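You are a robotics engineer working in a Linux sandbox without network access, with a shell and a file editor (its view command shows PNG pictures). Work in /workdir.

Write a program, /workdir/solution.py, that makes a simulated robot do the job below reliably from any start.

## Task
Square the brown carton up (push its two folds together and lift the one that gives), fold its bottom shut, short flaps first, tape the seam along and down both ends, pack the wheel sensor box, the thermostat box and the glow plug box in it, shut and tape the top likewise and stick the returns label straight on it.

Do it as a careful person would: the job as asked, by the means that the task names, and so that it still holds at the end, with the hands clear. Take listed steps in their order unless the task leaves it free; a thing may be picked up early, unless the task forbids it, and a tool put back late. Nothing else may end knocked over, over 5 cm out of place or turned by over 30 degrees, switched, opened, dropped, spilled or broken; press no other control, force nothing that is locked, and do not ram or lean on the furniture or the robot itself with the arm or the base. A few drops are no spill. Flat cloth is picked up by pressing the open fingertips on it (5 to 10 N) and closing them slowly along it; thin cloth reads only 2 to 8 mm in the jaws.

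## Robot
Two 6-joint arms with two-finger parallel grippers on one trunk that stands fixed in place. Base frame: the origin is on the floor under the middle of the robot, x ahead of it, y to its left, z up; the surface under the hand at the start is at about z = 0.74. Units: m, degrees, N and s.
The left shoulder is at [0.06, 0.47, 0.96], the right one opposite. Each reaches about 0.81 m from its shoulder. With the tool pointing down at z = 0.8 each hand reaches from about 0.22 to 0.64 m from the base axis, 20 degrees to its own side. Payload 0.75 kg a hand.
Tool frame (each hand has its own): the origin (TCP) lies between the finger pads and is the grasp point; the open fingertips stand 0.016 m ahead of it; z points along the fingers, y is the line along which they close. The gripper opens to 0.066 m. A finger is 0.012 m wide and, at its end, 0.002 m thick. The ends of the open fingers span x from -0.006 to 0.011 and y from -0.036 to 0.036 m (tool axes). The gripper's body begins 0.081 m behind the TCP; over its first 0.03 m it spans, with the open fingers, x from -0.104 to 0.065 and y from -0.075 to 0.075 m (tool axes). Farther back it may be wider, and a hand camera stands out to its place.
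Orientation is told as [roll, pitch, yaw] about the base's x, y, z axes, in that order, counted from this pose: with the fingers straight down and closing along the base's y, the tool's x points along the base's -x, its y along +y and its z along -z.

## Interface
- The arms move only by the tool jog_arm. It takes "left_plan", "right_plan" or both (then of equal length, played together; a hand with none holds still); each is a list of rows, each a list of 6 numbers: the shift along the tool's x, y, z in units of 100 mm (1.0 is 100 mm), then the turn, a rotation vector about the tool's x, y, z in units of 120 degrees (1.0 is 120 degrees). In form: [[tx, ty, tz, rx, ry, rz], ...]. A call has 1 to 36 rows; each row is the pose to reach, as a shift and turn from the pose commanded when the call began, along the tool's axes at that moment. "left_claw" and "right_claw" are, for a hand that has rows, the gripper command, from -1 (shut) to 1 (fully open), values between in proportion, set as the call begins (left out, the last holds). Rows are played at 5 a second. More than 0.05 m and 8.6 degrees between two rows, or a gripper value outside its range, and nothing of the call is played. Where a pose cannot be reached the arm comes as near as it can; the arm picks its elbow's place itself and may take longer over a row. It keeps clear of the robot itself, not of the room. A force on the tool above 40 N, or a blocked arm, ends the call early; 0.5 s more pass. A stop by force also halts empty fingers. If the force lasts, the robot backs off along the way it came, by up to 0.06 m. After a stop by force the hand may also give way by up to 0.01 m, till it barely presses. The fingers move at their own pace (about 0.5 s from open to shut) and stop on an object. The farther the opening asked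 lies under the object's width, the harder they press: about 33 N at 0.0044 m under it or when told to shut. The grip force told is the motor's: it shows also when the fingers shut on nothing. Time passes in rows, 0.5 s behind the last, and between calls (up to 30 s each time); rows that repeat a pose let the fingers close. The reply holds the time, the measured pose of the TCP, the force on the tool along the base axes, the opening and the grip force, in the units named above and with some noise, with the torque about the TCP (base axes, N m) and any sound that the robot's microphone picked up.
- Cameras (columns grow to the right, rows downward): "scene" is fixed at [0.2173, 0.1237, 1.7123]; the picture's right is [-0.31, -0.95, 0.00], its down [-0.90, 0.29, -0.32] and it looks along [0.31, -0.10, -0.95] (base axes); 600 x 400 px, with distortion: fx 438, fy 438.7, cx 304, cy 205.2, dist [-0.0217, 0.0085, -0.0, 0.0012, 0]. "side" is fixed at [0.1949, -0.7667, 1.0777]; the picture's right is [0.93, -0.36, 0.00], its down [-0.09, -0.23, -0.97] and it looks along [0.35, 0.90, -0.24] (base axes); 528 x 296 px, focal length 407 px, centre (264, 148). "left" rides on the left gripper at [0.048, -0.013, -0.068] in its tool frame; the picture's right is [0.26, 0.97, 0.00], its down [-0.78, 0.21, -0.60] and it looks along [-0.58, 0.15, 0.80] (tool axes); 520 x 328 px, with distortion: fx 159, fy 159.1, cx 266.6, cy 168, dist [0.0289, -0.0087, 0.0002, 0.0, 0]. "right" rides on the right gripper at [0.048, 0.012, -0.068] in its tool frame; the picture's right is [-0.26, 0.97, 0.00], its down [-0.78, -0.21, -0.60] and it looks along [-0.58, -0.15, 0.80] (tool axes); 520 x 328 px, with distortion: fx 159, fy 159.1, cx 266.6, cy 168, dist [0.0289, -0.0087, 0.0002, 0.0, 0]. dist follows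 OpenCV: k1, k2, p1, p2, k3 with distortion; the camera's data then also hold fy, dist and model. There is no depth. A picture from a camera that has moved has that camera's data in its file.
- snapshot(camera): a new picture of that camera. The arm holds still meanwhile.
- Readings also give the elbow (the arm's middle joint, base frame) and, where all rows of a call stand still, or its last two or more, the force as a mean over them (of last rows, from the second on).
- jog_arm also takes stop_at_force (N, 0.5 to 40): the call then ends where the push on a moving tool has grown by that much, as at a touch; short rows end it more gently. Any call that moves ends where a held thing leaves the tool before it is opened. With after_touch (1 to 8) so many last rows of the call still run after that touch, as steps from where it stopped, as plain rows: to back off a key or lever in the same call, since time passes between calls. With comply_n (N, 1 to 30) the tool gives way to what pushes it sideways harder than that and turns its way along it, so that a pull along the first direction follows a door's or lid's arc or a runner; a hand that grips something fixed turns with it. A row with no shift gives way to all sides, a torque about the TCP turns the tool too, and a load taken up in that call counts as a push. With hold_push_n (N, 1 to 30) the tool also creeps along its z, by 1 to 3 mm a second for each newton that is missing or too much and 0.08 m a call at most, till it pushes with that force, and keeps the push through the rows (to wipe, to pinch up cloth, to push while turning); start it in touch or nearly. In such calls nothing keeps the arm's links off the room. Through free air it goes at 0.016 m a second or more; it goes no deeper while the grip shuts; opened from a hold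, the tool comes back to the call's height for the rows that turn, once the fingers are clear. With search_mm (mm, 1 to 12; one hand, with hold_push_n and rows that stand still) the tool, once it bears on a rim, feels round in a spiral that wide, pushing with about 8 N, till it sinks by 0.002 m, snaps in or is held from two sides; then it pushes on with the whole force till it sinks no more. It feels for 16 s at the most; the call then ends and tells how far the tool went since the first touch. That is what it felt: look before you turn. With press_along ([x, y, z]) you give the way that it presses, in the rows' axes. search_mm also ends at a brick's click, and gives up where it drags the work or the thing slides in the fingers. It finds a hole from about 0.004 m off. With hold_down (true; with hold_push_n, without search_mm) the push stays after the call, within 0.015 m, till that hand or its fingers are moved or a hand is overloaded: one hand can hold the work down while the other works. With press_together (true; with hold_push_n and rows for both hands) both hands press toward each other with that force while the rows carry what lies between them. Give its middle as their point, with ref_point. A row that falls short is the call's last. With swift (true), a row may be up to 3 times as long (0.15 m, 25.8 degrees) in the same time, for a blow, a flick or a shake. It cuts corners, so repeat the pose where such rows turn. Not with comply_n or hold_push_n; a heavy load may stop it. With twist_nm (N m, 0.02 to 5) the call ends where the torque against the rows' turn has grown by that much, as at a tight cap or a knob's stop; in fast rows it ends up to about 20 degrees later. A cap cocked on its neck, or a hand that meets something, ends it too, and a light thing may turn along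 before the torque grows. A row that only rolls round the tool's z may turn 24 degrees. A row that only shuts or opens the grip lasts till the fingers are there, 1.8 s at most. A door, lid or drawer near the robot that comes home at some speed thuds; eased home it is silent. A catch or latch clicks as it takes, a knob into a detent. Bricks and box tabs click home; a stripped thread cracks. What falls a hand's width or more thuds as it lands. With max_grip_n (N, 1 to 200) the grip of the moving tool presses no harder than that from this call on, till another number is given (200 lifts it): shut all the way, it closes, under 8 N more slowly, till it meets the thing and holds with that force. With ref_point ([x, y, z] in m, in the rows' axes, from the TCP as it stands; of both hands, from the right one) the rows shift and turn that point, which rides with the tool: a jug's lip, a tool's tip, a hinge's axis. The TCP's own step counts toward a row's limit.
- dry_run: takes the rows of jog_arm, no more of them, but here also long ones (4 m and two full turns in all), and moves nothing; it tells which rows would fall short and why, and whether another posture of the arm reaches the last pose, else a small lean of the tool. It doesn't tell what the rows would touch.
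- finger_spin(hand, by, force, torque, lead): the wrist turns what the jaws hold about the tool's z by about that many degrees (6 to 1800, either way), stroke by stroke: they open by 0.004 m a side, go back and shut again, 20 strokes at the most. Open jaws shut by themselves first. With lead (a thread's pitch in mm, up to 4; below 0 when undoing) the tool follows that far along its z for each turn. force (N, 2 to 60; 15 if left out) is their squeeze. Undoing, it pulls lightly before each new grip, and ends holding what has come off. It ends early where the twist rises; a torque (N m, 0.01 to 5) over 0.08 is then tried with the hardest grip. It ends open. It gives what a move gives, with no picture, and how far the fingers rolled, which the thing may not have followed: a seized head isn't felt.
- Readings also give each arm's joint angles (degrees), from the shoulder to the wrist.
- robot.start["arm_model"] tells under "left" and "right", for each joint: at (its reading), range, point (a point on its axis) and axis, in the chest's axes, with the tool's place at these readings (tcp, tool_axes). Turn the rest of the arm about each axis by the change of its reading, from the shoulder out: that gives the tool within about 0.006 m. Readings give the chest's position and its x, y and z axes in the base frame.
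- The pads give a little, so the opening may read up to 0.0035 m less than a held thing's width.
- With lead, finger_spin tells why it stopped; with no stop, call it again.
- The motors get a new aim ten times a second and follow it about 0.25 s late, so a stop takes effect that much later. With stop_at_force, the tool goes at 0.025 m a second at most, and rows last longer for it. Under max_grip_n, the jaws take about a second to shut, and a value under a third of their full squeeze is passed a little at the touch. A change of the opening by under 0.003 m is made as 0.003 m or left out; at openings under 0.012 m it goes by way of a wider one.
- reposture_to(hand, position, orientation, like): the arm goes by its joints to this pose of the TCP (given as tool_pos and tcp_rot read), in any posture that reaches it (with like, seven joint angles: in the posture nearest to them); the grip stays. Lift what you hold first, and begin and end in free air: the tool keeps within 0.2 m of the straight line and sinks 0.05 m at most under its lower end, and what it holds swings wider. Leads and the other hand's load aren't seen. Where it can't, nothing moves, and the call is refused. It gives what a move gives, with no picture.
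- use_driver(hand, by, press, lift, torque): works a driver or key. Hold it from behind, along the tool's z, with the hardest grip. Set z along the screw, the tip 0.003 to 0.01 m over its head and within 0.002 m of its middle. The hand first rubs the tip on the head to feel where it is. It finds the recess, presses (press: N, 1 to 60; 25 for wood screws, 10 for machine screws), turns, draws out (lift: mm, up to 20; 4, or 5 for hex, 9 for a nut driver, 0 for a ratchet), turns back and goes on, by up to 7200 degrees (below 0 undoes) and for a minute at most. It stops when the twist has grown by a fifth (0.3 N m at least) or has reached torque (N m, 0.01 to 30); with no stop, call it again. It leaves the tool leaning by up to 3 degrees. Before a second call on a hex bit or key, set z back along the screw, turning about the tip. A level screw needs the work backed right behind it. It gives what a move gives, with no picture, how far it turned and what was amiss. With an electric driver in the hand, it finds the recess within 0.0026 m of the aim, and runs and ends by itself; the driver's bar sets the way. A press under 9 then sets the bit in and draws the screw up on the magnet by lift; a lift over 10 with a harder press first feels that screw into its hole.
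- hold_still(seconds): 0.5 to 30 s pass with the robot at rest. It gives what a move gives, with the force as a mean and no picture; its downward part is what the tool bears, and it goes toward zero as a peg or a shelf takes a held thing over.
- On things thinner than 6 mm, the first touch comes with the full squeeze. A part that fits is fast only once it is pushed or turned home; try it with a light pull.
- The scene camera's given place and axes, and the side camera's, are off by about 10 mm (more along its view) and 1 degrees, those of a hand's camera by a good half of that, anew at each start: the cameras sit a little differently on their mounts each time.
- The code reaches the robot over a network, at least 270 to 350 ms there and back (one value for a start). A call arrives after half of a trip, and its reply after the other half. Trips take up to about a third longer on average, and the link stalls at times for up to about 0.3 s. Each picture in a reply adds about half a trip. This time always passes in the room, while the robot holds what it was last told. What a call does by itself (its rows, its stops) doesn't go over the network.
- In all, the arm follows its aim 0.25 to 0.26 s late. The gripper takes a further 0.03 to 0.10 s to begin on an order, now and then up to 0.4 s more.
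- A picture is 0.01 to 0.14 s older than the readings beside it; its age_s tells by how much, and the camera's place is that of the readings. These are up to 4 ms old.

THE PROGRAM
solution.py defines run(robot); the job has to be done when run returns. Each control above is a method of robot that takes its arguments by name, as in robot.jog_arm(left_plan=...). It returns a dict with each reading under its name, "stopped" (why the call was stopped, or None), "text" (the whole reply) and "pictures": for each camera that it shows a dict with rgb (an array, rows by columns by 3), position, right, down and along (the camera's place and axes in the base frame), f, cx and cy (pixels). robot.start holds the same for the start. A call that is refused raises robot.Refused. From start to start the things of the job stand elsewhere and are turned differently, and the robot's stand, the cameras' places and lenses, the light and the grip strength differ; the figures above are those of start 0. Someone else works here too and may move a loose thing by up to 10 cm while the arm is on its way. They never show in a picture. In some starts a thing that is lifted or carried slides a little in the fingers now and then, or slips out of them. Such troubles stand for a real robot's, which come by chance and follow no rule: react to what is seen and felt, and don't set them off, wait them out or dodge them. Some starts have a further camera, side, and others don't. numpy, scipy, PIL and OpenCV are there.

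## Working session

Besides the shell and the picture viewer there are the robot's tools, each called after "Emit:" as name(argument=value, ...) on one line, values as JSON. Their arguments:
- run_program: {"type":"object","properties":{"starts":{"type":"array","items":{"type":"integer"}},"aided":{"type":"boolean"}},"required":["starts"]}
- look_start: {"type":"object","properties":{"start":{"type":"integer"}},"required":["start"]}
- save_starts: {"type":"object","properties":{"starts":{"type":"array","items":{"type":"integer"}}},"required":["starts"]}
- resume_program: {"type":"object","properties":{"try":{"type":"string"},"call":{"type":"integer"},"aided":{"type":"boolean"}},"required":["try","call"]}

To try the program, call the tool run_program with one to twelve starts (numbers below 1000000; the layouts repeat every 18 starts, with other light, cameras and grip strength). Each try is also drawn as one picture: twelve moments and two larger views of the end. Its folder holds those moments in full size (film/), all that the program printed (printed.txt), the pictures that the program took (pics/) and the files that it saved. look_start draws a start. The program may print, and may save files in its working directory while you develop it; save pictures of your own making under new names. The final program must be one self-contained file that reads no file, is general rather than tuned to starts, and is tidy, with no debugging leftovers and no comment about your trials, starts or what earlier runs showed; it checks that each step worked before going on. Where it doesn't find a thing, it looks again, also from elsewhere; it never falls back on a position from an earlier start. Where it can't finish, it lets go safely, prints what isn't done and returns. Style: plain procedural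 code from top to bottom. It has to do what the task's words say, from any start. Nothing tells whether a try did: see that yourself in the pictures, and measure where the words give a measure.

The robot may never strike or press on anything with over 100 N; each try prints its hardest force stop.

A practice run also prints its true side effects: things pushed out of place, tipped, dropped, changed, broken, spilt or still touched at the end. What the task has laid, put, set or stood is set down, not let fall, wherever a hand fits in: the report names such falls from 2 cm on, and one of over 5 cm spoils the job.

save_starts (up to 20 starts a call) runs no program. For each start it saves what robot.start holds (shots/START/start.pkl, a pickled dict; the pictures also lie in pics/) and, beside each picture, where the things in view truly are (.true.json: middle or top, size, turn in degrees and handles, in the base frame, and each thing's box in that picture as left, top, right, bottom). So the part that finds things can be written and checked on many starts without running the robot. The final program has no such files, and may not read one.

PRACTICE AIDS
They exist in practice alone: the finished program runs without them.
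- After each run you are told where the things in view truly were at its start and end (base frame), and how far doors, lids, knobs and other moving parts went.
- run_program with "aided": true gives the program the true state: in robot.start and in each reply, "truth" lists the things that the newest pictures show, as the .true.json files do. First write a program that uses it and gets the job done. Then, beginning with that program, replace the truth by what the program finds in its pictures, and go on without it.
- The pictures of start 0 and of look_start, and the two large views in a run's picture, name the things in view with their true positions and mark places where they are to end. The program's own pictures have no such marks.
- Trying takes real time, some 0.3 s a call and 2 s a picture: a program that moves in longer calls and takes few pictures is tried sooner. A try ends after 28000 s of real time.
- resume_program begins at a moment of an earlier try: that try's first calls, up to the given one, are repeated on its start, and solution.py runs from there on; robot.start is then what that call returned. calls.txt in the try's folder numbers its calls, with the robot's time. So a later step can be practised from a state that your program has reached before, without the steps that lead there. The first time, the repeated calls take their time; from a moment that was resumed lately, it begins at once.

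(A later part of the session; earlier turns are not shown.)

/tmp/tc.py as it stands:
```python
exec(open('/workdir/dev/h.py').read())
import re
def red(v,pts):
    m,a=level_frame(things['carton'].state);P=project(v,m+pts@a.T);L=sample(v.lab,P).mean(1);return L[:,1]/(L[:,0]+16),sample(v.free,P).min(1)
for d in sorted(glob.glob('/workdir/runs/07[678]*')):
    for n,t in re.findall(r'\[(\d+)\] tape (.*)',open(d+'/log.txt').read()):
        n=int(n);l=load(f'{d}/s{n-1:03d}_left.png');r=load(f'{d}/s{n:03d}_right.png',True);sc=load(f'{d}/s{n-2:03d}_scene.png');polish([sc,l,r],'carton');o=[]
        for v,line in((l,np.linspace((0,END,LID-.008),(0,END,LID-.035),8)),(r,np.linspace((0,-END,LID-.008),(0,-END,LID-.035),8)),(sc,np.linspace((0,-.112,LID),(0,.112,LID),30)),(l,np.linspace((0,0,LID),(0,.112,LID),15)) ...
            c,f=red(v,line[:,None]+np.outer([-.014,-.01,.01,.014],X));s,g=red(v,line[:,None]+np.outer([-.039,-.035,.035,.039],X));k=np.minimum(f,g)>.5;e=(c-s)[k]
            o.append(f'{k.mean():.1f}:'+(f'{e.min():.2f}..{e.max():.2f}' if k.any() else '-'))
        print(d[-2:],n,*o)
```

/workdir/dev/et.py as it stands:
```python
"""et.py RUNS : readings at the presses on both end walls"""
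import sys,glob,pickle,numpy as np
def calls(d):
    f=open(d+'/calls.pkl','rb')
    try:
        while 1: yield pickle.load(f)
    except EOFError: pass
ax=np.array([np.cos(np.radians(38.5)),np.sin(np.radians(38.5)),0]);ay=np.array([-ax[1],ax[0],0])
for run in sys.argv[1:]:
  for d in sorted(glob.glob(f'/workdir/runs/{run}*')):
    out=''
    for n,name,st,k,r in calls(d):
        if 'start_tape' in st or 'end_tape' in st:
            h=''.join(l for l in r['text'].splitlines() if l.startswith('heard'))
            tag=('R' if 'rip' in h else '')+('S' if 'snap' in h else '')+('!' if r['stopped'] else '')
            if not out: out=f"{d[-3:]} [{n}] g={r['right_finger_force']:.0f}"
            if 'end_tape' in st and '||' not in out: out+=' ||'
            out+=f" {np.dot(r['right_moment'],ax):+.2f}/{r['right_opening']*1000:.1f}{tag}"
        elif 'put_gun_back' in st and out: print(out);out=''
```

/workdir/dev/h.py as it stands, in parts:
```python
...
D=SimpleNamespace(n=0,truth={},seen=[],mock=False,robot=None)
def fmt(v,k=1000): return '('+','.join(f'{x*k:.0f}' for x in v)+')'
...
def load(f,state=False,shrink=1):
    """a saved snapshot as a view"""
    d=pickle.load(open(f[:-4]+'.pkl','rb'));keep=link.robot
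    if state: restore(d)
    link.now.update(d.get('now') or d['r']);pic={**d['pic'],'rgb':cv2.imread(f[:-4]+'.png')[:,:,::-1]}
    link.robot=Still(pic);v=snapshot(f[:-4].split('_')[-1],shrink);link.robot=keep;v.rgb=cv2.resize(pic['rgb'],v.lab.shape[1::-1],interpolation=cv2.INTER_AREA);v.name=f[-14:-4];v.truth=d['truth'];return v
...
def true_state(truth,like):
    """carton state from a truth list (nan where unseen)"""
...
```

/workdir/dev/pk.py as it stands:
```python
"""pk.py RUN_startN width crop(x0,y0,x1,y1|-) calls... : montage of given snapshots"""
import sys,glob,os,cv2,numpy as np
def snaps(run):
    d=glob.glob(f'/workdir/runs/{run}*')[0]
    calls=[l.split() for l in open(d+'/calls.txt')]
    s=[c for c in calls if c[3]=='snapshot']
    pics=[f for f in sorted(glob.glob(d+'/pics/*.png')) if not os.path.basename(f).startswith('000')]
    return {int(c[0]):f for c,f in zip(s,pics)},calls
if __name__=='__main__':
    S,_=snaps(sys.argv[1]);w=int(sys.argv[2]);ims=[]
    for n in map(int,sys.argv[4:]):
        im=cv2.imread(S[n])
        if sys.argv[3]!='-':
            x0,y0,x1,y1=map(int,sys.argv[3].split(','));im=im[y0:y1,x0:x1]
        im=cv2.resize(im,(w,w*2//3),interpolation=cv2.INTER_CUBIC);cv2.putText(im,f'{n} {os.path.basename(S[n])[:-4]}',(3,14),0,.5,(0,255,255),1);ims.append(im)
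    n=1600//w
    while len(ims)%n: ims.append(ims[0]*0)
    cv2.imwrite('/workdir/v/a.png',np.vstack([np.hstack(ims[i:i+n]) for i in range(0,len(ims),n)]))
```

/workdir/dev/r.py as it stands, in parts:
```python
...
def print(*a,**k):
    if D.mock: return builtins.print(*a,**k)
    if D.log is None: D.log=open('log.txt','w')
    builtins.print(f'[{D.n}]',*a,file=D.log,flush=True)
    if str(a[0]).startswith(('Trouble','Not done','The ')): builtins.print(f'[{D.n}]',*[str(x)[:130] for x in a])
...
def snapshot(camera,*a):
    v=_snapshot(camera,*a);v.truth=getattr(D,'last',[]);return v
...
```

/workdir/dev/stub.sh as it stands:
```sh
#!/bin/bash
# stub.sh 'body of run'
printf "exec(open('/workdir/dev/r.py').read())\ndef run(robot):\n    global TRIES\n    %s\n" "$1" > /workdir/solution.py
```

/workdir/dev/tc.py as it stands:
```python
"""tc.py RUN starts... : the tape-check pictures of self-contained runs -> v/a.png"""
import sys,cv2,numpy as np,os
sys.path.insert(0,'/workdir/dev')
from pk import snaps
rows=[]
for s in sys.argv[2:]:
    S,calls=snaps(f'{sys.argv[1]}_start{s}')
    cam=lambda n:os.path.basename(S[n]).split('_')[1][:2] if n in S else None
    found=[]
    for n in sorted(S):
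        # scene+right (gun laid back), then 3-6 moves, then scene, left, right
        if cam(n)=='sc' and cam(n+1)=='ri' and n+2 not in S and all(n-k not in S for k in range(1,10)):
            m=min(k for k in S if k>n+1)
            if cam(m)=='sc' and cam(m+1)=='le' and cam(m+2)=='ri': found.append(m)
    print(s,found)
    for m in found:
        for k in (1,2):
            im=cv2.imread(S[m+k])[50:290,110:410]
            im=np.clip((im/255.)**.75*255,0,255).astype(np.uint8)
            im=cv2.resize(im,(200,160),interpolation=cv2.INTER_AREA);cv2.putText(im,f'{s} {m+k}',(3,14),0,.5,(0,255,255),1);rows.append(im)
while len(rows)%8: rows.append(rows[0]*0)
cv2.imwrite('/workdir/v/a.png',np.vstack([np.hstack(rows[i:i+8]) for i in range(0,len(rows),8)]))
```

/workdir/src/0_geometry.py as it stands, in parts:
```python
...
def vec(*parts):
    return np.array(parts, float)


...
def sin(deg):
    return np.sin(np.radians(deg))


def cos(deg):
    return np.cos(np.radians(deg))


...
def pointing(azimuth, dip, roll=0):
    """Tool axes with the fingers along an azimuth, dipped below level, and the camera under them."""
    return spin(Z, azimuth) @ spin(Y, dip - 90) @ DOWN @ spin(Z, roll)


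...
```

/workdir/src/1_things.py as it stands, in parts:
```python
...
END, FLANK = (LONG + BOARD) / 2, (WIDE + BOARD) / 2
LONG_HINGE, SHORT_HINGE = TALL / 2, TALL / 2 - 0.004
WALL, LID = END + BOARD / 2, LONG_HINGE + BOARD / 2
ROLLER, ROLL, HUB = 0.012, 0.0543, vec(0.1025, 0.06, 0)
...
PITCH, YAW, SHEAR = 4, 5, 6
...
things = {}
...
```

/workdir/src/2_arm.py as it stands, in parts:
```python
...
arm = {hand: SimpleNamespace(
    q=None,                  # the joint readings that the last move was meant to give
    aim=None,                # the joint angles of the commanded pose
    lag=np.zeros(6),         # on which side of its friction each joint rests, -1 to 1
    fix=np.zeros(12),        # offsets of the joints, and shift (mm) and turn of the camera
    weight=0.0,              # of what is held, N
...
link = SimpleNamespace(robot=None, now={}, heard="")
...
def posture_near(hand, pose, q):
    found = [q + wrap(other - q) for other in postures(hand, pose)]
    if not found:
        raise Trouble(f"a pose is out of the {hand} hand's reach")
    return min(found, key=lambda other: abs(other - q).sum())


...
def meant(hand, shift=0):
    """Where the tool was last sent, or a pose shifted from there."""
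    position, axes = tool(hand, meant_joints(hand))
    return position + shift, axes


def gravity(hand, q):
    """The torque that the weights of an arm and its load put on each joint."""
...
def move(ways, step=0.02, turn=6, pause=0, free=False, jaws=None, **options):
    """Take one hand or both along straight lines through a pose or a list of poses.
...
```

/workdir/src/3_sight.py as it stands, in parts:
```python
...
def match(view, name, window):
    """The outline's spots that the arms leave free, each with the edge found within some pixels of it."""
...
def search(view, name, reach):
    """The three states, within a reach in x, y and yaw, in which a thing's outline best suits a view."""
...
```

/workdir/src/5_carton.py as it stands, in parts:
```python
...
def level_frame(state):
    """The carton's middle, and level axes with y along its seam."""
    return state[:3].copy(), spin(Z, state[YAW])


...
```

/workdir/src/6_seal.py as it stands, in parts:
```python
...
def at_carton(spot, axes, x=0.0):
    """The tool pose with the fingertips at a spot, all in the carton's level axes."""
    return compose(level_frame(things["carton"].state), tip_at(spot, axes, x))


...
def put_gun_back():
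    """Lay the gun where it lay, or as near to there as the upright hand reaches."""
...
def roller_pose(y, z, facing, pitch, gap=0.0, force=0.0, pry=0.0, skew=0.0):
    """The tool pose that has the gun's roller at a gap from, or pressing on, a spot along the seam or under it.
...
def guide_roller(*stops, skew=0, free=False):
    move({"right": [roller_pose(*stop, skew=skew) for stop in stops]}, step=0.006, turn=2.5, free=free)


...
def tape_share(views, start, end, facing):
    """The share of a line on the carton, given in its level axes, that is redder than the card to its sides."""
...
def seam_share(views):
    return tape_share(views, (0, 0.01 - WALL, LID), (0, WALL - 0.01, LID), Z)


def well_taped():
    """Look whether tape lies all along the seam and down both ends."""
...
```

View /workdir/v/a.png

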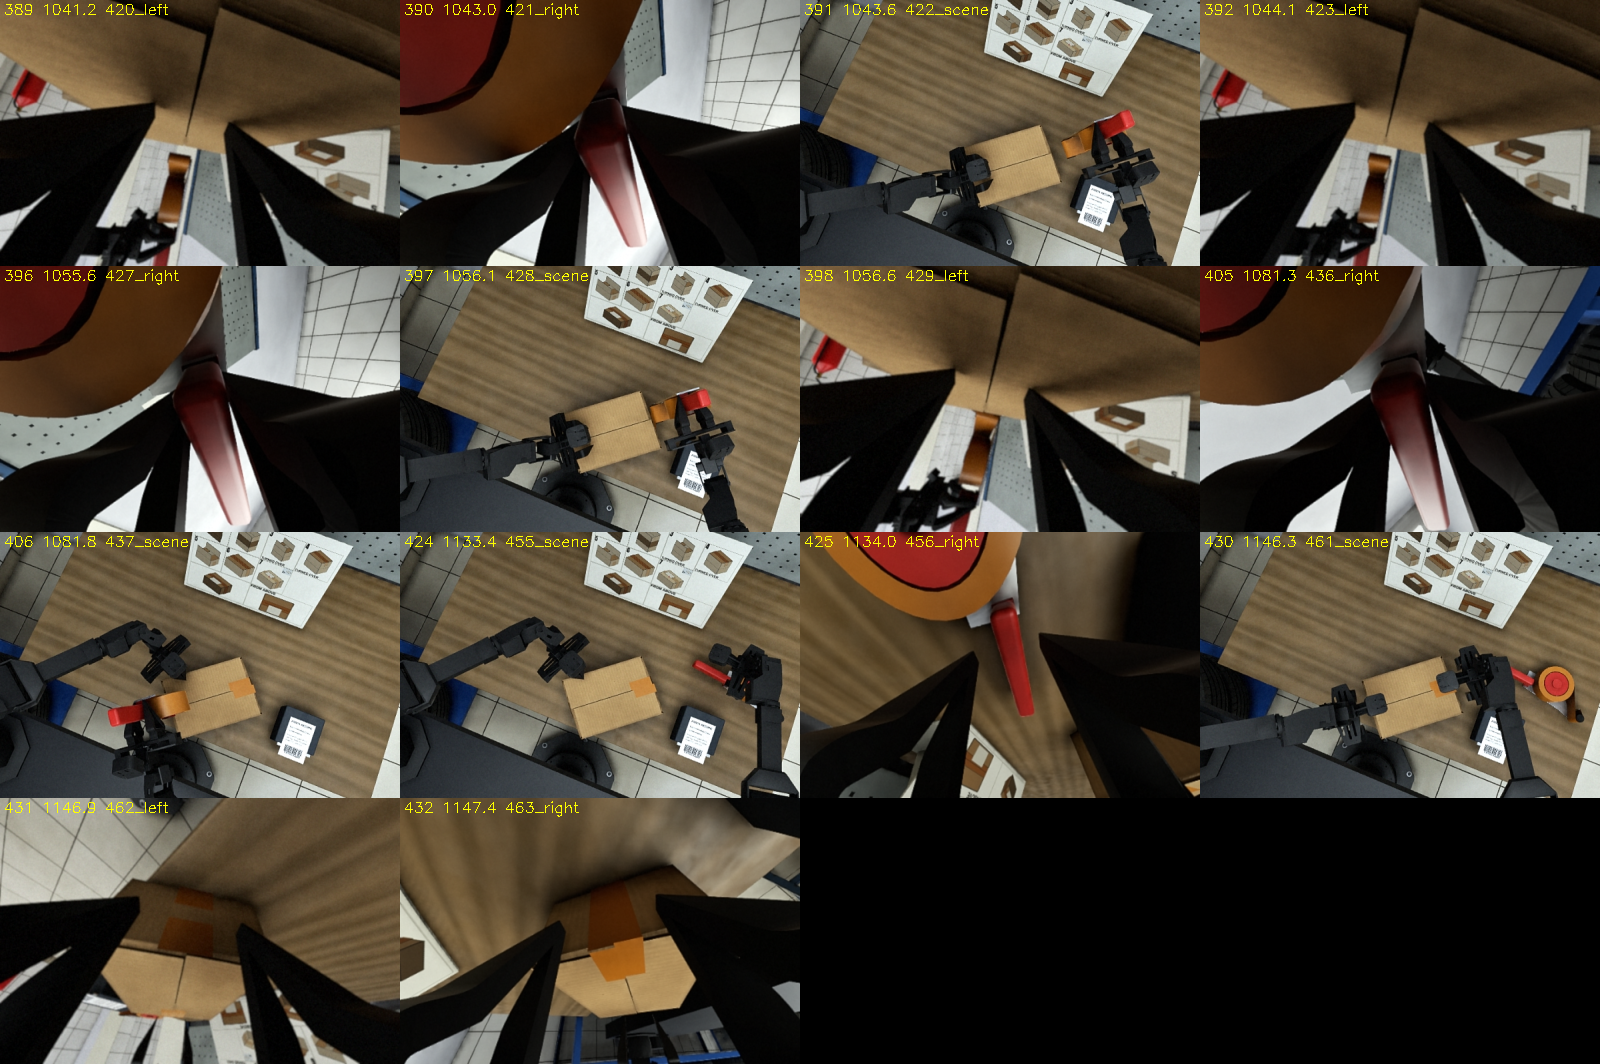

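```bash
cd /workdir && python3 - <<'E'
import glob,re,collections
rows=[]
for f in sorted(glob.glob('runs/1*/log.txt')):
    t=[];snap=False
    for l in open(f):
        m=re.search(r'in hand gun \((.*?)\) \((.*?)\).*true-est \((.*?)\) yaw (\S+) tilt (\S+)',l)
        if 'take_gun' in l: t=[];snap=False
        if m: t.append((m[5],m[2].split(',')[1],m[3]))
        if 'draw_tape' in l and 'snap' in l and 'end_tape' not in l and 'start_tape' not in l: snap=True
        m=re.match(r'\[(\d+)\] tape (.*)',l)
        if m and len(t)>=3:
            sh=[float(x) for x in re.findall(r'[\d.]+(?=\))',m[2])] or eval(m[2])
            rows.append((f[5:17],m[1],t,sh,snap));t=[]
print(len(rows))
print(sorted(collections.Counter(r[2][-1][0] for r in rows).items()))
print(sorted(collections.Counter(r[2][-1][1] for r in rows).items()))
for r in rows:
    if min(r[3])<.9 or r[4] or float(r[2][-1][0])>=91: print(r)
E
```

```text
117
[('86', 3), ('87', 38), ('88', 33), ('89', 29), ('90', 11), ('91', 1), ('94', 1), ('96', 1)]
[('-0', 2), ('-1', 21), ('-2', 42), ('-3', 31), ('-4', 10), ('-5', 2), ('0', 1), ('1', 1), ('2', 2), ('6', 3), ('8', 2)]
('113_start268', '213', [('90', '1', '-3,2,-3'), ('91', '-0', '1,2,1'), ('94', '6', '-4,-0,0')], [0.0, 1.0, 0.05], True)
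('118_start285', '491', [('98', '9', '-8,-8,-2'), ('98', '7', '-4,-10,-3'), ('89', '1', '-1,-7,-1')], [0.65, 1.0, 1.0], False)
('118_start293', '203', [('89', '0', '-7,-5,-2'), ('92', '2', '-4,-5,-0'), ('88', '-2', '-7,-6,2')], [0.55, 1.0, 1.0], False)
('126_start312', '226', [('90', '-1', '1,3,1'), ('92', '2', '2,3,-0'), ('89', '-2', '-1,1,0')], [0.5, 1.0, 1.0], False)
('126_start317', '223', [('90', '-1', '-1,2,-0'), ('92', '-0', '1,3,2'), ('96', '6', '-3,1,-2')], [1.0, 1.0, 1.0], False)
('132_start509', '206', [('89', '0', '-4,-4,-1'), ('91', '-1', '-3,-3,1'), ('89', '8', '-6,-7,-2')], [0.0, 1.0, 1.0], False)
('132_start509', '314', [('89', '0', '-4,-4,-0'), ('91', '-1', '-3,-4,1'), ('90', '8', '-8,-9,-3')], [0.0, 1.0, 1.0], False)
('141_start520', '432', [('89', '0', '-6,1,-3'), ('94', '4', '-5,1,-1'), ('91', '2', '-6,-1,2')], [1.0, 1.0, 0.25], True)
```

```bash
cd /workdir && grep -n "def look_in_hand" -A52 src/*.py | cut -d- -f3- | cut -c1-170; grep -n -i "def gun" -A22 src/1_things.py | cut -c1-170
```

```text
src/4_find.py:158:def look_in_hand(name, cameras=()):
    """See how a held thing sits between the fingers, in which it may have slid."""
    state, before, found = things[name].state, things[name].state.copy(), []
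    views = [snapshot(things[name].holder, 2), *map(snapshot, cameras)]
    for slide, tilt in product((0, -0.015, 0.015), (0, -10, 10)):
        set_pose(state, compose((X * slide, spin(Y, tilt)), pose_of(before)))
        fit(views, [name], [(state, [0.01, 0.002 if name in BOXES else 0.0005, 0.015, 0.5, 5, 0.5])], (16, 12, 8, 4, 3))
        found.append((np.mean([agreement([view], name) for view in views]), state.copy()))
    score, state[:] = max(found, key=lambda pair: pair[0] - 5 * norm(pair[1][:3] - before[:3]))
    if score < 0.25:
        state[:] = before
        raise Trouble(f"the {name} is not seen in the hand")
37:def gun_blocks(_):
38-    """Hub, roll, handle and roller. The roller is at the origin and the handle runs along x."""
39-    return [Block(HUB, vec(0.036, 0.036, 0.025), "red", sides=24),
40-            Block(HUB, vec(ROLL, ROLL, 0.0238), "orange", sides=24),
41-            Block(vec(0.2265, 0.033, 0), vec(0.065, 0.0096, 0.0155), "red"),
42-            Block(vec(0.003, 0.006, 0), vec(0.017, 0.02, 0.029))]
43-
44-
45-def label_blocks(_):
46-    return [Block(vec(0, 0, 0), vec(0.057, 0.038, 0.0002), "white")]
47-
48-
49-def feeder_blocks(_):
50-    return [Block(vec(0, 0, 0), vec(0.058, 0.059, 0.036), "slate")]
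51-
52-
53-def leaflet_blocks(_):
54-    """The leaning board, from the middle of its lower edge."""
55-    axes = spin(Y, -60)
56-    return [Block(axes[:, 0] * 0.1515 + Z * 0.004, vec(0.1515, 0.2105, 0.001), "white", axes)]
57-
58-
59-def box_blocks(name, state):
```

```bash
cd /workdir && grep -E "^\[(16[5-9]|17[0-9]|18[0-3])\]" runs/141_start520/log.txt | sed 's/seal:287>draw_tape://; s/>guide_roller:170//' | cut -c1-170; echo; for s in 512 603 604; do grep -E "draw_tape:(226|231|234>end_tape:20[45])" runs/141_start$s/log.txt | sed 's/seal:287>draw_tape://; s/>guide_roller:170//' | cut -c1-120; done; grep -E "draw_tape:(226|231)" runs/141_start520/log.txt | sed 's/seal:287>draw_tape://; s/>guide_roller:170//' | cut -c1-120; grep -E "^\[(14[0-9]|15[0-9]|19[0-9]|200)\] look carton" runs/141_start520/log.txt; cat dev/tails.py | head -30
```

```text
[165] in hand gun (4,0,2) (-0,1,360)  true-est (-3,0,-2) yaw -1 tilt 91
[166]   . 226 rF=(-4,-6,1) o=22.0 heard: rip, rip, rip
[167]   . 228 lF=(0,1,-5) o=48.2
[168]   . 229 lF=(-9,8,-1) o=0.0
[169]   . 230 lF=(4,2,15) o=0.0
[170]   . 231 rF=(-3,-5,-2) o=22.0 heard: rip, rip, rip, rip
[171]   . 232 rF=(-1,-10,-4) o=22.0
[173] in hand gun (-1,-0,-5) (-0,-2,0)  true-est (-4,-2,1) yaw -1 tilt 88
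[174]   . 234>end_tape:198 rF=(0,-10,-3) o=22.0
[175]   . 234>end_tape:201 rF=(-0,2,-0) o=22.0
[176]   . 234>end_tape:204 rF=(-6,6,7) o=22.0 heard: rip
[177]   . 234>end_tape:205 rF=(-4,12,-1) o=22.0
[178]   . 234>end_tape:212 rF=(-7,14,2) o=22.0
[179]   . 234>end_tape:212 rF=(-7,14,5) o=22.0
[180]   . 234>end_tape:212 rF=(-7,14,6) o=22.0
[181]   . 234>end_tape:212 rF=(-4,8,-0) o=23.0 heard: rip, snap
[182]   . 234>end_tape:213 rF=(2,11,-4) o=22.0 heard: rip, snap
[183]   . 234>end_tape:213 rF=(5,9,-5) o=22.0

[169]   . 226 rF=(-3,-7,5) o=21.7 heard: rip, rip, rip
[173]   . 231 rF=(-3,-3,-2) o=22.0 heard: rip, rip, rip, rip
[179]   . 234>end_tape:204 rF=(-4,7,1) o=22.5 heard: rip, rip
[180]   . 234>end_tape:205 rF=(-3,14,-8) o=22.5
[425]   . 226 rF=(-2,-5,6) o=21.7 heard: rip, rip, rip
[429]   . 231 rF=(-3,-5,-2) o=22.0 heard: rip, rip, rip, rip
[435]   . 234>end_tape:204 rF=(-7,-4,1) o=22.7 heard: rip
[436]   . 234>end_tape:205 rF=(-2,14,-10) o=22.7
[166]   . 226 rF=(-2,-7,3) o=21.8 heard: rip, rip, rip
[170]   . 231 rF=(-3,-5,-5) o=21.9 heard: rip, rip, rip, rip
[176]   . 234>end_tape:204 rF=(-3,4,-1) o=23.1 heard: rip, rip
[177]   . 234>end_tape:205 rF=(-2,13,-8) o=23.1
[395]   . 226 rF=(-4,-5,5) o=21.8 heard: rip, rip, rip
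[399]   . 231 rF=(-3,-6,-1) o=21.9 heard: rip, rip, rip, rip
[405]   . 234>end_tape:204 rF=(-5,-3,0) o=22.8 heard: rip
[406]   . 234>end_tape:205 rF=(-2,13,-9) o=23.0 heard: rip
[191]   . 226 rF=(-4,-6,4) o=21.8 heard: rip, rip, rip
[195]   . 231 rF=(-2,-4,-2) o=21.8 heard: rip, rip, rip, rip
[201]   . 234>end_tape:204 rF=(-3,6,-0) o=22.6 heard: rip
[202]   . 234>end_tape:205 rF=(-1,14,-10) o=22.6 heard: rip
[425]   . 226 rF=(-3,-7,6) o=21.8 heard: rip, rip, rip
[429]   . 231 rF=(-4,-6,-2) o=21.8 heard: rip, rip, rip, rip
[435]   . 234>end_tape:204 rF=(-5,-4,0) o=22.6 heard: rip, rip
[436]   . 234>end_tape:205 rF=(-2,14,-9) o=22.6
[166]   . 226 rF=(-4,-6,1) o=22.0 heard: rip, rip, rip
[170]   . 231 rF=(-3,-5,-2) o=22.0 heard: rip, rip, rip, rip
[399]   . 226 rF=(-2,-6,6) o=22.0 heard: rip, rip
[403]   . 231 rF=(-1,-6,4) o=22.0 heard: snap
[478]   . 226 rF=(-3,-5,5) o=22.0 heard: rip, rip, rip
[482]   . 231 rF=(-1,-8,6) o=22.0 heard: rip, rip, rip, rip
[143] look carton slr 0.80 (422,-65,877) 0 180 43 87 90/90/90/90 2/-1/0/1 | true (416,-64,876) 0 179 43 88 94/90/90/90 1/?/-3/11 2s
[156] look carton sl 0.84 (421,-64,877) 0 180 43 87 90/90/90/90 2/-1/0/1 | true (417,-64,876) 0 179 43 88 94/90/90/90 1/?/-2/? 2s
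[200] look carton slr 0.83 (443,-63,877) 0 180 51 88 90/90/90/90 3/0/1/2 | true (437,-61,876) 0 180 52 88 94/90/90/90 1/0/?/1 2s
"""rectified end walls and top at each tape check"""
exec(open('/workdir/dev/h.py').read())
import re
def rect(v,f,n):
    m,a=level_frame(things['carton'].state);return sample(np.float32(v.rgb),project(v,m+f(*np.meshgrid(np.linspace(-.06,.06,100),np.linspace(0,1,n)))@a.T))
I=[]
for pat in sys.argv[1:]:
  for d in sorted(glob.glob(f'/workdir/runs/{pat}*')):
    for n,t in re.findall(r'\[(\d+)\] tape (.*)',open(d+'/log.txt').read()):
        n=int(n);l=load(f'{d}/s{n-1:03d}_left.png');r=load(f'{d}/s{n:03d}_right.png',True);sc=load(f'{d}/s{n-2:03d}_scene.png');polish([sc,l,r],'carton');C=[]
        for v,s in((l,1),(r,-1)):
            im=rect(v,lambda x,k:np.dstack([x,0*x+s*(END+.002),LID-k*.1]),84);C.append((im*150/np.median(im[...,0])).clip(0,255))
        im=np.uint8(np.vstack(C))[:,:,::-1].copy();cv2.putText(im,d.split('start')[1]+f' {n}',(2,80),0,.4,(255,255,255),1);im[84]=0;im[:,0]=0;I.append(im)
sheet(I,12)
```

```bash
cd /workdir && python3 - <<'E'
import pickle,sys
exec(open('/workdir/dev/h.py').read())
d=pickle.load(open('runs/141_start520/s173_scene.pkl','rb'))
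for t in d['truth']:
    if 'gun' in t['name'] or 'tape' in t['name']: print(t)
print([t['name'] for t in d['truth']]); print(ROLLER,WALL,LID,END,SHORT_HINGE,LONG_HINGE)
E
grep -n "def to_work" -B3 -A40 src/5_carton.py | cut -c1-170; grep -n "^def move" -A48 src/2_arm.py | cut -c1-170
```

```text
{'name': 'red tape gun', 'centre': [0.32, 0.038, 1.086], 'size': [0.307, 0.125, 0.058], 'yaw': -54.0, 'tilt': 88, 'foot_top_z': [0.92, 1.253], 'handles': [[0.291, 0.074, 1.17]]}
['brown carton', 'wheel sensor box', 'brown carton inside', 'thermostat box', 'glow plug box', 'returns label', 'red tape gun', 'brown carton back bottom flap', 'brown carton left bottom flap', 'brown carton back wall', 'brown carton left wall', 'brown carton front bottom flap', 'brown carton right bottom flap', 'brown carton back top flap', 'brown carton left top flap', 'brown carton right wall']
0.012 0.1237 0.05235 0.12185 0.0465 0.0505
219-    look("carton", SIDE)
220-
221-
222:def to_work(leeway=1.0):
223-    """Bring the standing carton to the working place: more exactly while it can be carried, or after repeated trouble."""
224-    def miss():
225-        return max(norm(state[:2] - WORK[:2]) / 0.02, abs(state[YAW] - WORK[2]) / 4.5) / leeway
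226-
227-    state = things["carton"].state
228-    is_open = state[upper_flaps()].max() < 20
229-    for allowed in (0.65 if is_open or job.failures > 1 else 1, 1, 1.2):
230-        if miss() < allowed:
231-            return
232-        if is_open:
233-            carry(*WORK[:2], state[PITCH], WORK[2])
234-        else:
235-            shove(*WORK)
236-    if miss() > 1.5:
237-        raise Trouble("the carton does not get to the working place")
238-
239-
240-def lay_down():
241-    """Take the carton, its bottom up, between the fingertips of both hands and lay it with its open top toward the robot."""
242-    state = things["carton"].state
243-
244-    def squeeze(hand, depth):
245-        axes = pointing(-90 * SIDE[hand], 8 * (hand == "right"))
246-        spot = tip_at(vec(-0.042, SIDE[hand] * (WALL - depth), 0.012), axes)
247-        return compose((np.zeros(3), spin(Y, -180)), spot)
248-
249-    def plan():
250-        way = carton_way(0.48, 0.03, 270, 0)
251-        return {hand: [compose(way[0], squeeze(hand, -0.025))] + [compose(pose, squeeze(hand, 0.0055)) for pose in way]
252-                + [compose(way[-1], squeeze(hand, -0.025))] for hand in SIDE}
253-
254-    shove(0.43, 0, 18)
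255-    ways = approach("carton", plan, 0.045)
256-    move({hand: way[:2] for hand, way in ways.items()}, step=0.005)
257-    move({hand: way[2:-2] for hand, way in ways.items()}, step=0.012)
258-    move({hand: way[-2:] for hand, way in ways.items()}, step=0.006, free=True)
259-    state[:] = on_bench("carton", [0.48, 0.03, 0, 0, 270, 0, *state[SHEAR:]])
260-    look("carton")
190:def move(ways, step=0.02, turn=6, pause=0, free=False, jaws=None, **options):
191-    """Take one hand or both along straight lines through a pose or a list of poses.
192-
193-    With free, the hands are known to end in free air. jaws is the opening to set.
194-    """
195-    paths = {hand: [meant_joints(hand)] for hand in ways}
196-    for stage in zip(*[way if isinstance(way, list) else [way] for way in ways.values()]):
197-        legs = {hand: (tool(hand, paths[hand][-1]), pose) for hand, pose in zip(ways, stage)}
198-        count = 1 + int(max(max(norm(b[0] - a[0]) / step, norm(turn_between(a[1], b[1])) / turn)
199-                            for a, b in legs.values()))
200-        for (hand, (a, b)), k in product(legs.items(), range(count)):
201-            paths[hand].append(posture_near(hand, blend(a, b, (k + 1) / count), paths[hand][-1]))
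202-    if jaws is not None:
203-        options.update({hand + "_claw": claw(jaws) for hand in ways})
204-    follow({hand: path[1:] + path[-1:] * pause for hand, path in paths.items()}, **options)
205-    if free:
206-        for hand in ways:
207-            settle(hand)
208-
209-
210-def balls(hand, q, jaws=None):
211-    """Middles and radii of balls that cover the forearm, the hand and its load, for many postures."""
212-    finger = FINGER + vec(0, (opening(hand) if jaws is None else jaws) / 2, 0, 0)
213-    local = np.vstack([BODY, finger, finger * [1, -1, 1, 1], arm[hand].held])
214-    points, _, frames = chain(hand, q)
215-    forearm = np.stack([points[3] + (points[2] - points[3]) * k / 6 for k in range(1, 7)], axis=1)
216-    middles = points[6][:, None] + np.einsum("nij,kj->nki", frames, local[:, :3])
217-    return np.concatenate([middles, forearm], axis=1), np.r_[local[:, 3], [0.032] * 6]
218-
219-
220-def place(name, joints=None):
221-    """The pose of a thing; of a held one, with its arm at these joint readings or else where it was sent."""
222-    pose, hand = pose_of(things[name].state), things[name].holder
223-    if hand is None:
224-        return pose
225-    return compose(tool(hand, (joints[hand] if joints else arm[hand].q) + arm[hand].fix[:6]), pose)
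226-
227-
228-def blocks(name, joints=None):
229-    """The blocks of a thing or fixture in the base frame."""
230-    if name in FIXTURES:
231-        return [FIXTURES[name]]
232-    position, axes = place(name, joints)
233-    return [block._replace(middle=position + axes @ block.middle, axes=axes @ block.axes)
234-            for block in things[name].shape(things[name].state)]
235-
236-
237-def blocks_around(name, joints=None):
238-    return [block for other in things if other != name for block in blocks(other, joints)]
```

```bash
cd /workdir && cat > dev/wall4.py <<'E'
def tell(tag):
    link.robot.snapshot(camera='scene');T={t['name']:t for t in D.last};s=things['carton'].state
    ax=vec(cos(s[YAW]),sin(s[YAW]),0);c=T.get('brown carton',{})
    builtins.print(tag,f"z={(T['red tape gun']['foot_top_z'][0]+.014-s[2]-LID)*1000:.0f} tilt={T['red tape gun']['tilt']} M={np.dot(link.now['right_moment'],ax):+.2f} o={link.now['right_opening']*1000:.1f} F={fmt(link.now['right_contact_force'],1)}",c.get('centre'),c.get('yaw'),c.get('tilt'),link.heard);link.heard=''
def wall(stops,skew=5,pitch=30):
    guide_roller((WALL, 0, 80, 60, 0.003), (WALL, -0.012, 90, 30, 0.004), skew=skew);tell('round')
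    guide_roller((WALL, stops[0][0], 90, pitch, 0.004),skew=skew,free=True);tell('free')
    for z,*rest in stops:
        guide_roller((WALL,z,90,pitch,*rest),skew=skew);tell(f'{z} {rest}')
def least_skew():
    def bearable(skew):
        pose = roller_pose(WALL, -0.019, 90, 30, 0.004, skew=skew)
        return abs(gravity("right", posture_near("right", pose, arm["right"].q))[1]) < 12.7
    return next(filter(bearable, range(5, 12)), 12)
E
dev/stub.sh "exec(open('/workdir/dev/wall4.py').read(),globals());at(robot,'141_start520/s173');k=least_skew();builtins.print(k);p=8.6;wall([(-.019,-.005),(-.019,-.002,3,p/2),(-.019,0,6,p),(-.03,0,6,p),(-.04,0,6,p),(-.053,0,6,p)],k)"
```

```text
(no output)
```

Emit:
resume_program(try="141_start520", call=173, aided=true)

```text
start 520: the program ran to its end; ended at 492 s after 16 calls; force stops 0; side effects: returns carton back bottom is still touched; returns gun is still touched; picture: runs/142_start520/film.png
truly, at the start (base frame, m): brown carton middle [0.48, 0.065, 0.742], turned -90.0 degrees; wheel sensor box middle [0.377, 0.229, 0.758], turned 0.0 degrees; brown carton inside top [0.435, 0.065, 0.828], turned -90.0 degrees; thermostat box middle [0.437, 0.324, 0.76], turned -152.0 degrees; glow plug box middle [0.59, 0.281, 0.754], turned -174.0 degrees; returns label middle [0.405, -0.33, 0.815], turned -90.0 degrees; brown carton left bottom flap middle [0.39, 0.1, 0.749], turned to 0.0 degrees (shut 90.0, open 0.0); brown carton left wall middle [0.48, 0.1, 0.749], turned to 2.0 degrees (shut 90.0, open 0.0); brown carton back bottom flap middle [0.386, -0.105, 0.752], turned to 0.0 degrees (shut 90.0, open 0.0); brown carton front bottom flap middle [0.386, 0.065, 0.742], turned to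 0.0 degrees (shut 90.0, open 0.0); brown carton left top flap middle [0.57, 0.1, 0.749], turned to 0.0 degrees (shut 90.0, open 0.0); brown carton back wall middle [0.48, -0.105, 0.752], turned to 178.0 degrees (shut 90.0, open 0.0); brown carton front top flap middle [0.574, 0.065, 0.742], turned to 0.0 degrees (shut 90.0, open 0.0); label feeder middle [0.431, -0.33, 0.777], turned -90.0 degrees; brown carton back top flap middle [0.574, -0.105, 0.752], turned to 0.0 degrees (shut 90.0, open 0.0); brown carton right top flap middle [0.57, -0.14, 0.745], turned to -0.0 degrees (shut 90.0, open 0.0)
truly, at the end (base frame, m): brown carton middle [0.375, -0.128, 0.876], turned -40.0 degrees; wheel sensor box middle [0.367, 0.292, 0.758], turned 6.0 degrees; brown carton inside top [0.431, -0.062, 0.921], turned -40.0 degrees; thermostat box middle [0.436, 0.352, 0.76], turned -177.0 degrees; glow plug box middle [0.591, 0.29, 0.754], turned 180.0 degrees; returns label middle [0.405, -0.33, 0.815], turned -90.0 degrees; red tape gun middle [0.24, 0.1, 1.02], turned -44.0 degrees; brown carton back bottom flap middle [0.464, -0.033, 0.927], turned to 90.3 degrees (shut 90.0, open 0.0); brown carton left bottom flap middle [0.372, -0.014, 0.921], turned to 93.5 degrees (shut 90.0, open 0.0); brown carton back wall middle [0.492, 0.0, 0.876], turned to 92.2 degrees (shut 90.0, open 0.0); brown carton left wall middle [0.34, 0.015, 0.876], turned to 87.8 degrees (shut 90.0, open 0.0); brown carton front bottom flap middle [0.403, -0.095, 0.927], turned to 90.2 degrees (shut 90.0, open 0.0); brown carton right bottom flap middle [0.494, -0.113, 0.923], turned to 90.0 degrees (shut 90.0, open 0.0); brown carton back top flap middle [0.493, 0.002, 0.783], turned to -2.2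 degrees (shut 90.0, open 0.0); brown carton left top flap middle [0.341, 0.014, 0.787], turned to 1.3 degrees (shut 90.0, open 0.0); brown carton right wall middle [0.526, -0.142, 0.876], turned to 87.8 degrees (shut 90.0, open 0.0)
truly, parts that move: brown carton left bottom flap turns from 90 (shut) to 0 (open) degrees: 0 at the start, -0.7 to 153.4 on the way, 93.5 at the end; brown carton left wall turns from 90 (shut) to 0 (open) degrees: 2 at the start, 2 to 135 on the way, 87.8 at the end; brown carton back bottom flap turns from 90 (shut) to 0 (open) degrees: 0 at the start, -0.8 to 90.3 on the way, 90.3 at the end; brown carton front bottom flap turns from 90 (shut) to 0 (open) degrees: 0 at the start, -3.6 to 90.3 on the way, 90.2 at the end; brown carton left top flap turns from 90 (shut) to 0 (open) degrees: 0 at the start, 0 to 2.1 on the way, 1.3 at the end; brown carton back wall turns from 90 (shut) to 0 (open) degrees: 178 at the start, 45 to 178 on the way, 92.2 at the end; brown carton front top flap turns from 90 (shut) to 0 (open) degrees: 0 at the start, 0 to 11.4 on the way, 4.2 at the end; brown carton back top flap turns from 90 (shut) to 0 (open) degrees: 0 at the start, -3.3 to 1.2 on the way, -2.2 at the end
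5
round z=-16 tilt=89 M=+0.24 o=22.0 F=(0,-10,-3) [0.355, -0.119, 0.876] -46.0 90 
free z=-20 tilt=89 M=+0.38 o=22.0 F=(-0,2,-1) [0.355, -0.119, 0.876] -46.0 90 
-0.019 [-0.005] z=-25 tilt=88 M=+0.47 o=22.0 F=(-1,11,-8) [0.355, -0.119, 0.876] -46.0 90 
-0.019 [-0.002, 3, 4.3] z=-21 tilt=89 M=+0.93 o=22.3 F=(-2,14,-9) [0.357, -0.12, 0.876] -46.0 90 heard: rip
-0.019 [0, 6, 8.6] z=3 tilt=90 M=+0.58 o=22.3 F=(-2,13,-7) [0.371, -0.126, 0.876] -41.0 90 heard: rip
-0.03 [0, 6, 8.6] z=1 tilt=91 M=+0.18 o=22.3 F=(-5,6,4) [0.371, -0.126, 0.876] -41.0 90 
-0.04 [0, 6, 8.6] z=2 tilt=91 M=+0.03 o=22.0 F=(-4,8,5) [0.374, -0.127, 0.876] -40.0 90 
-0.053 [0, 6, 8.6] z=2 tilt=91 M=-0.33 o=22.0 F=(-5,10,8) [0.375, -0.128, 0.876] -40.0 90
```

```bash
cd /workdir && cat >> dev/wall4.py <<'E'
def cut(low,pry,skew):
    for pitch in (34,43,50,57,64,71):
        guide_roller((WALL, low, 90, pitch, 0, 5, pry),skew=skew);h=link.heard;tell(f'pitch {pitch}')
        if h.endswith('snap'): break
    guide_roller((WALL, low, 90, 60, 0.022), (WALL, 0.04, 90, 63, 0.022), (-0.02, 0.05, 90, 75), free=True,skew=skew)
    finish()
def finish():
    move({"left": meant("left", Z * 0.04)}, free=True);put_gun_back();well_taped();v=[snapshot('left')]
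    builtins.print(fmt(np.array(D.shares)*.1),'left tail',tape_share(v,(0,WALL,LID),(0,WALL,LID-.08),Y)*80)
E
dev/stub.sh "exec(open('/workdir/dev/wall4.py').read(),globals());at(robot,'141_start520/s173');k=least_skew();p=3;wall([(-.019,-.005),(-.019,0,6,0),(-.024,0,6,p),(-.04,0,6,p),(-.053,0,6,p)],k);cut(-.053,p,k)"
```

```text
(no output)
```

Emit:
resume_program(try="141_start520", call=173, aided=true)

```text
start 520: the program ran to its end; ended at 544 s after 40 calls; force stops 0; side effects: none; picture: runs/143_start520/film.png
truly, at the start (base frame, m): brown carton middle [0.48, 0.065, 0.742], turned -90.0 degrees; wheel sensor box middle [0.377, 0.229, 0.758], turned 0.0 degrees; brown carton inside top [0.435, 0.065, 0.828], turned -90.0 degrees; thermostat box middle [0.437, 0.324, 0.76], turned -152.0 degrees; glow plug box middle [0.59, 0.281, 0.754], turned -174.0 degrees; returns label middle [0.405, -0.33, 0.815], turned -90.0 degrees; brown carton left bottom flap middle [0.39, 0.1, 0.749], turned to 0.0 degrees (shut 90.0, open 0.0); brown carton left wall middle [0.48, 0.1, 0.749], turned to 2.0 degrees (shut 90.0, open 0.0); brown carton back bottom flap middle [0.386, -0.105, 0.752], turned to 0.0 degrees (shut 90.0, open 0.0); brown carton front bottom flap middle [0.386, 0.065, 0.742], turned to 0.0 degrees (shut 90.0, open 0.0); brown carton left top flap middle [0.57, 0.1, 0.749], turned to 0.0 degrees (shut 90.0, open 0.0); brown carton back wall middle [0.48, -0.105, 0.752], turned to 178.0 degrees (shut 90.0, open 0.0); brown carton front top flap middle [0.574, 0.065, 0.742], turned to 0.0 degrees (shut 90.0, open 0.0); label feeder middle [0.431, -0.33, 0.777], turned -90.0 degrees; brown carton back top flap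 middle [0.574, -0.105, 0.752], turned to 0.0 degrees (shut 90.0, open 0.0); brown carton right top flap middle [0.57, -0.14, 0.745], turned to -0.0 degrees (shut 90.0, open 0.0)
truly, at the end (base frame, m): brown carton middle [0.362, -0.122, 0.876], turned -44.0 degrees; wheel sensor box middle [0.367, 0.292, 0.758], turned 6.0 degrees; brown carton inside top [0.422, -0.059, 0.921], turned -44.0 degrees; thermostat box middle [0.436, 0.352, 0.76], turned -177.0 degrees; glow plug box middle [0.591, 0.29, 0.754], turned 180.0 degrees; returns label middle [0.405, -0.33, 0.815], turned -90.0 degrees; brown carton right wall middle [0.512, -0.146, 0.876], turned to 87.8 degrees (shut 90.0, open 0.0); brown carton left wall middle [0.337, 0.023, 0.876], turned to 87.8 degrees (shut 90.0, open 0.0); brown carton right bottom flap middle [0.482, -0.115, 0.923], turned to 90.0 degrees (shut 90.0, open 0.0); brown carton left bottom flap middle [0.367, -0.008, 0.921], turned to 93.5 degrees (shut 90.0, open 0.0); brown carton right top flap middle [0.512, -0.146, 0.787], turned to 0.0 degrees (shut 90.0, open 0.0); brown carton left top flap middle [0.338, 0.023, 0.787], turned to 1.3 degrees (shut 90.0, open 0.0); brown carton front bottom flap middle [0.392, -0.091, 0.927], turned to 90.2 degrees (shut 90.0, open 0.0); brown carton back bottom flap middle [0.457, -0.032, 0.927], turned to 90.3 degrees (shut 90.0, open 0.0); brown carton back wall middle [0.487, -0.001, 0.876], turned to 92.2 degrees (shut 90.0, open 0.0); brown carton front top flap middle [0.363, -0.121, 0.783], turned to 1.3 degrees (shut 90.0, open 0.0)
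truly, parts that move: brown carton left bottom flap turns from 90 (shut) to 0 (open) degrees: 0 at the start, 0 to 93.5 on the way, 93.5 at the end; brown carton left wall turns from 90 (shut) to 0 (open) degrees: 2 at the start, 2 to 87.8 on the way, 87.8 at the end; brown carton back bottom flap turns from 90 (shut) to 0 (open) degrees: 0 at the start, 0 to 90.3 on the way, 90.3 at the end; brown carton front bottom flap turns from 90 (shut) to 0 (open) degrees: 0 at the start, 0 to 90.3 on the way, 90.2 at the end; brown carton left top flap turns from 90 (shut) to 0 (open) degrees: 0 at the start, 0 to 1.3 on the way, 1.3 at the end; brown carton back wall turns from 90 (shut) to 0 (open) degrees: 178 at the start, 92.2 to 178 on the way, 92.2 at the end; brown carton front top flap turns from 90 (shut) to 0 (open) degrees: 0 at the start, 0 to 4.2 on the way, 1.3 at the end; brown carton back top flap turns from 90 (shut) to 0 (open) degrees: 0 at the start, -0.3 to 0.2 on the way, -0.3 at the end
round z=-18 tilt=91 M=+0.32 o=22.0 F=(-0,-10,-3) [0.355, -0.119, 0.876] -46.0 90 
free z=-25 tilt=91 M=+0.41 o=22.0 F=(-0,2,-1) [0.355, -0.119, 0.876] -46.0 90 
-0.019 [-0.005] z=-27 tilt=91 M=+0.57 o=22.0 F=(-2,12,-8) [0.355, -0.119, 0.876] -46.0 90 
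-0.019 [0, 6, 0] z=-26 tilt=91 M=+0.91 o=22.0 F=(-2,13,-9) [0.356, -0.12, 0.876] -46.0 90 
-0.024 [0, 6, 3] z=-25 tilt=92 M=+0.96 o=22.3 F=(-4,4,-1) [0.361, -0.122, 0.876] -45.0 90 heard: rip
-0.04 [0, 6, 3] z=-40 tilt=93 M=+0.77 o=22.3 F=(-3,4,-1) [0.362, -0.122, 0.876] -45.0 90 
-0.053 [0, 6, 3] z=-53 tilt=93 M=+0.76 o=22.3 F=(-2,6,0) [0.362, -0.122, 0.876] -45.0 90 heard: rip
pitch 34 z=-56 tilt=92 M=+0.75 o=22.3 F=(-3,12,-8) [0.362, -0.122, 0.876] -45.0 90 
pitch 43 z=-56 tilt=92 M=+0.69 o=22.3 F=(-2,12,-8) [0.362, -0.123, 0.876] -45.0 90 
pitch 50 z=-55 tilt=93 M=+0.81 o=22.3 F=(-2,14,-7) [0.362, -0.123, 0.876] -45.0 90 heard: snap
(100,100,100) left tail 60.0
```

```bash
cd /workdir && python3 dev/et.py 1 2>/dev/null | awk '{print $1,$3}' | sort -u -k1,1 | sort -k2 | tr '\n' ' '; cat >> dev/wall4.py <<'E'
def tell2(tag):
    link.robot.snapshot(camera='scene');T={t['name']:t for t in D.last};g=T['red tape gun'];s=true_state(D.last,things['carton'].state);m,a=level_frame(s)
    c=(V(*g['centre'])-m)@a
    builtins.print(tag,f"z={(g['foot_top_z'][0]-s[2]-LID)*1000:.0f} centre={fmt(c)} handle={fmt((V(*g['handles'][0])-m)@a)} tilt={g['tilt']} yaw={g['yaw']} M={fmt(V(*link.now['right_moment'])@a,100)} F={fmt(V(*link.now['right_contact_force'])@a,1)}",link.heard);link.heard=''
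def top(f=15):
    def steadying_pose(height):
        return at_carton(vec(0.07, 0.06, LID + height), pointing(-152, 48), 0.006)
    link.heard=''
    guide_roller((-WALL, 0.003, -75, 92, 0.003), (-WALL, 0, -40, 88, 0.005), (0.012 - WALL, 0, 0, 85, 0.004));tell2('over')
    guide_roller((0.014 - WALL, 0, 0, 85, 0, f));tell2('on')
    guide_roller((-.07, 0, 0, 82.5, 0, f));tell2(-70)
    guide_roller((-0.03, 0, 0, 80, 0, f));tell2(-30)
    move({"left": meant("left", Z * 0.03)}, free=True)
    move({"left": steadying_pose(0.02)}, jaws=0)
    move({"left": steadying_pose(-0.012)}, step=0.005)
    for y in (.02,.07,WALL): guide_roller((y, 0, 0, 79, 0, f));tell2(y)
    guide_roller((WALL, 0, 45, 75), (WALL, 0, 60, 70, 0.004), free=True);tell2('off')
    builtins.print(seam_share([snapshot('scene')]))
E
dev/stub.sh "exec(open('/workdir/dev/wall4.py').read(),globals());at(robot,'141_start520/s398');look_in_hand('gun',('scene','left'));top()"
```

```text
285 g=21 294 g=21 281 g=22 286 g=23 263 g=25 261 g=26 277 g=26 293 g=27 268 g=28 278 g=28 284 g=30 291 g=30 276 g=31 288 g=31 270 g=32 287 g=32 010 g=33 258 g=33 273 g=33 289 g=33 290 g=33 292 g=33 296 g=33 295 g=34 
```

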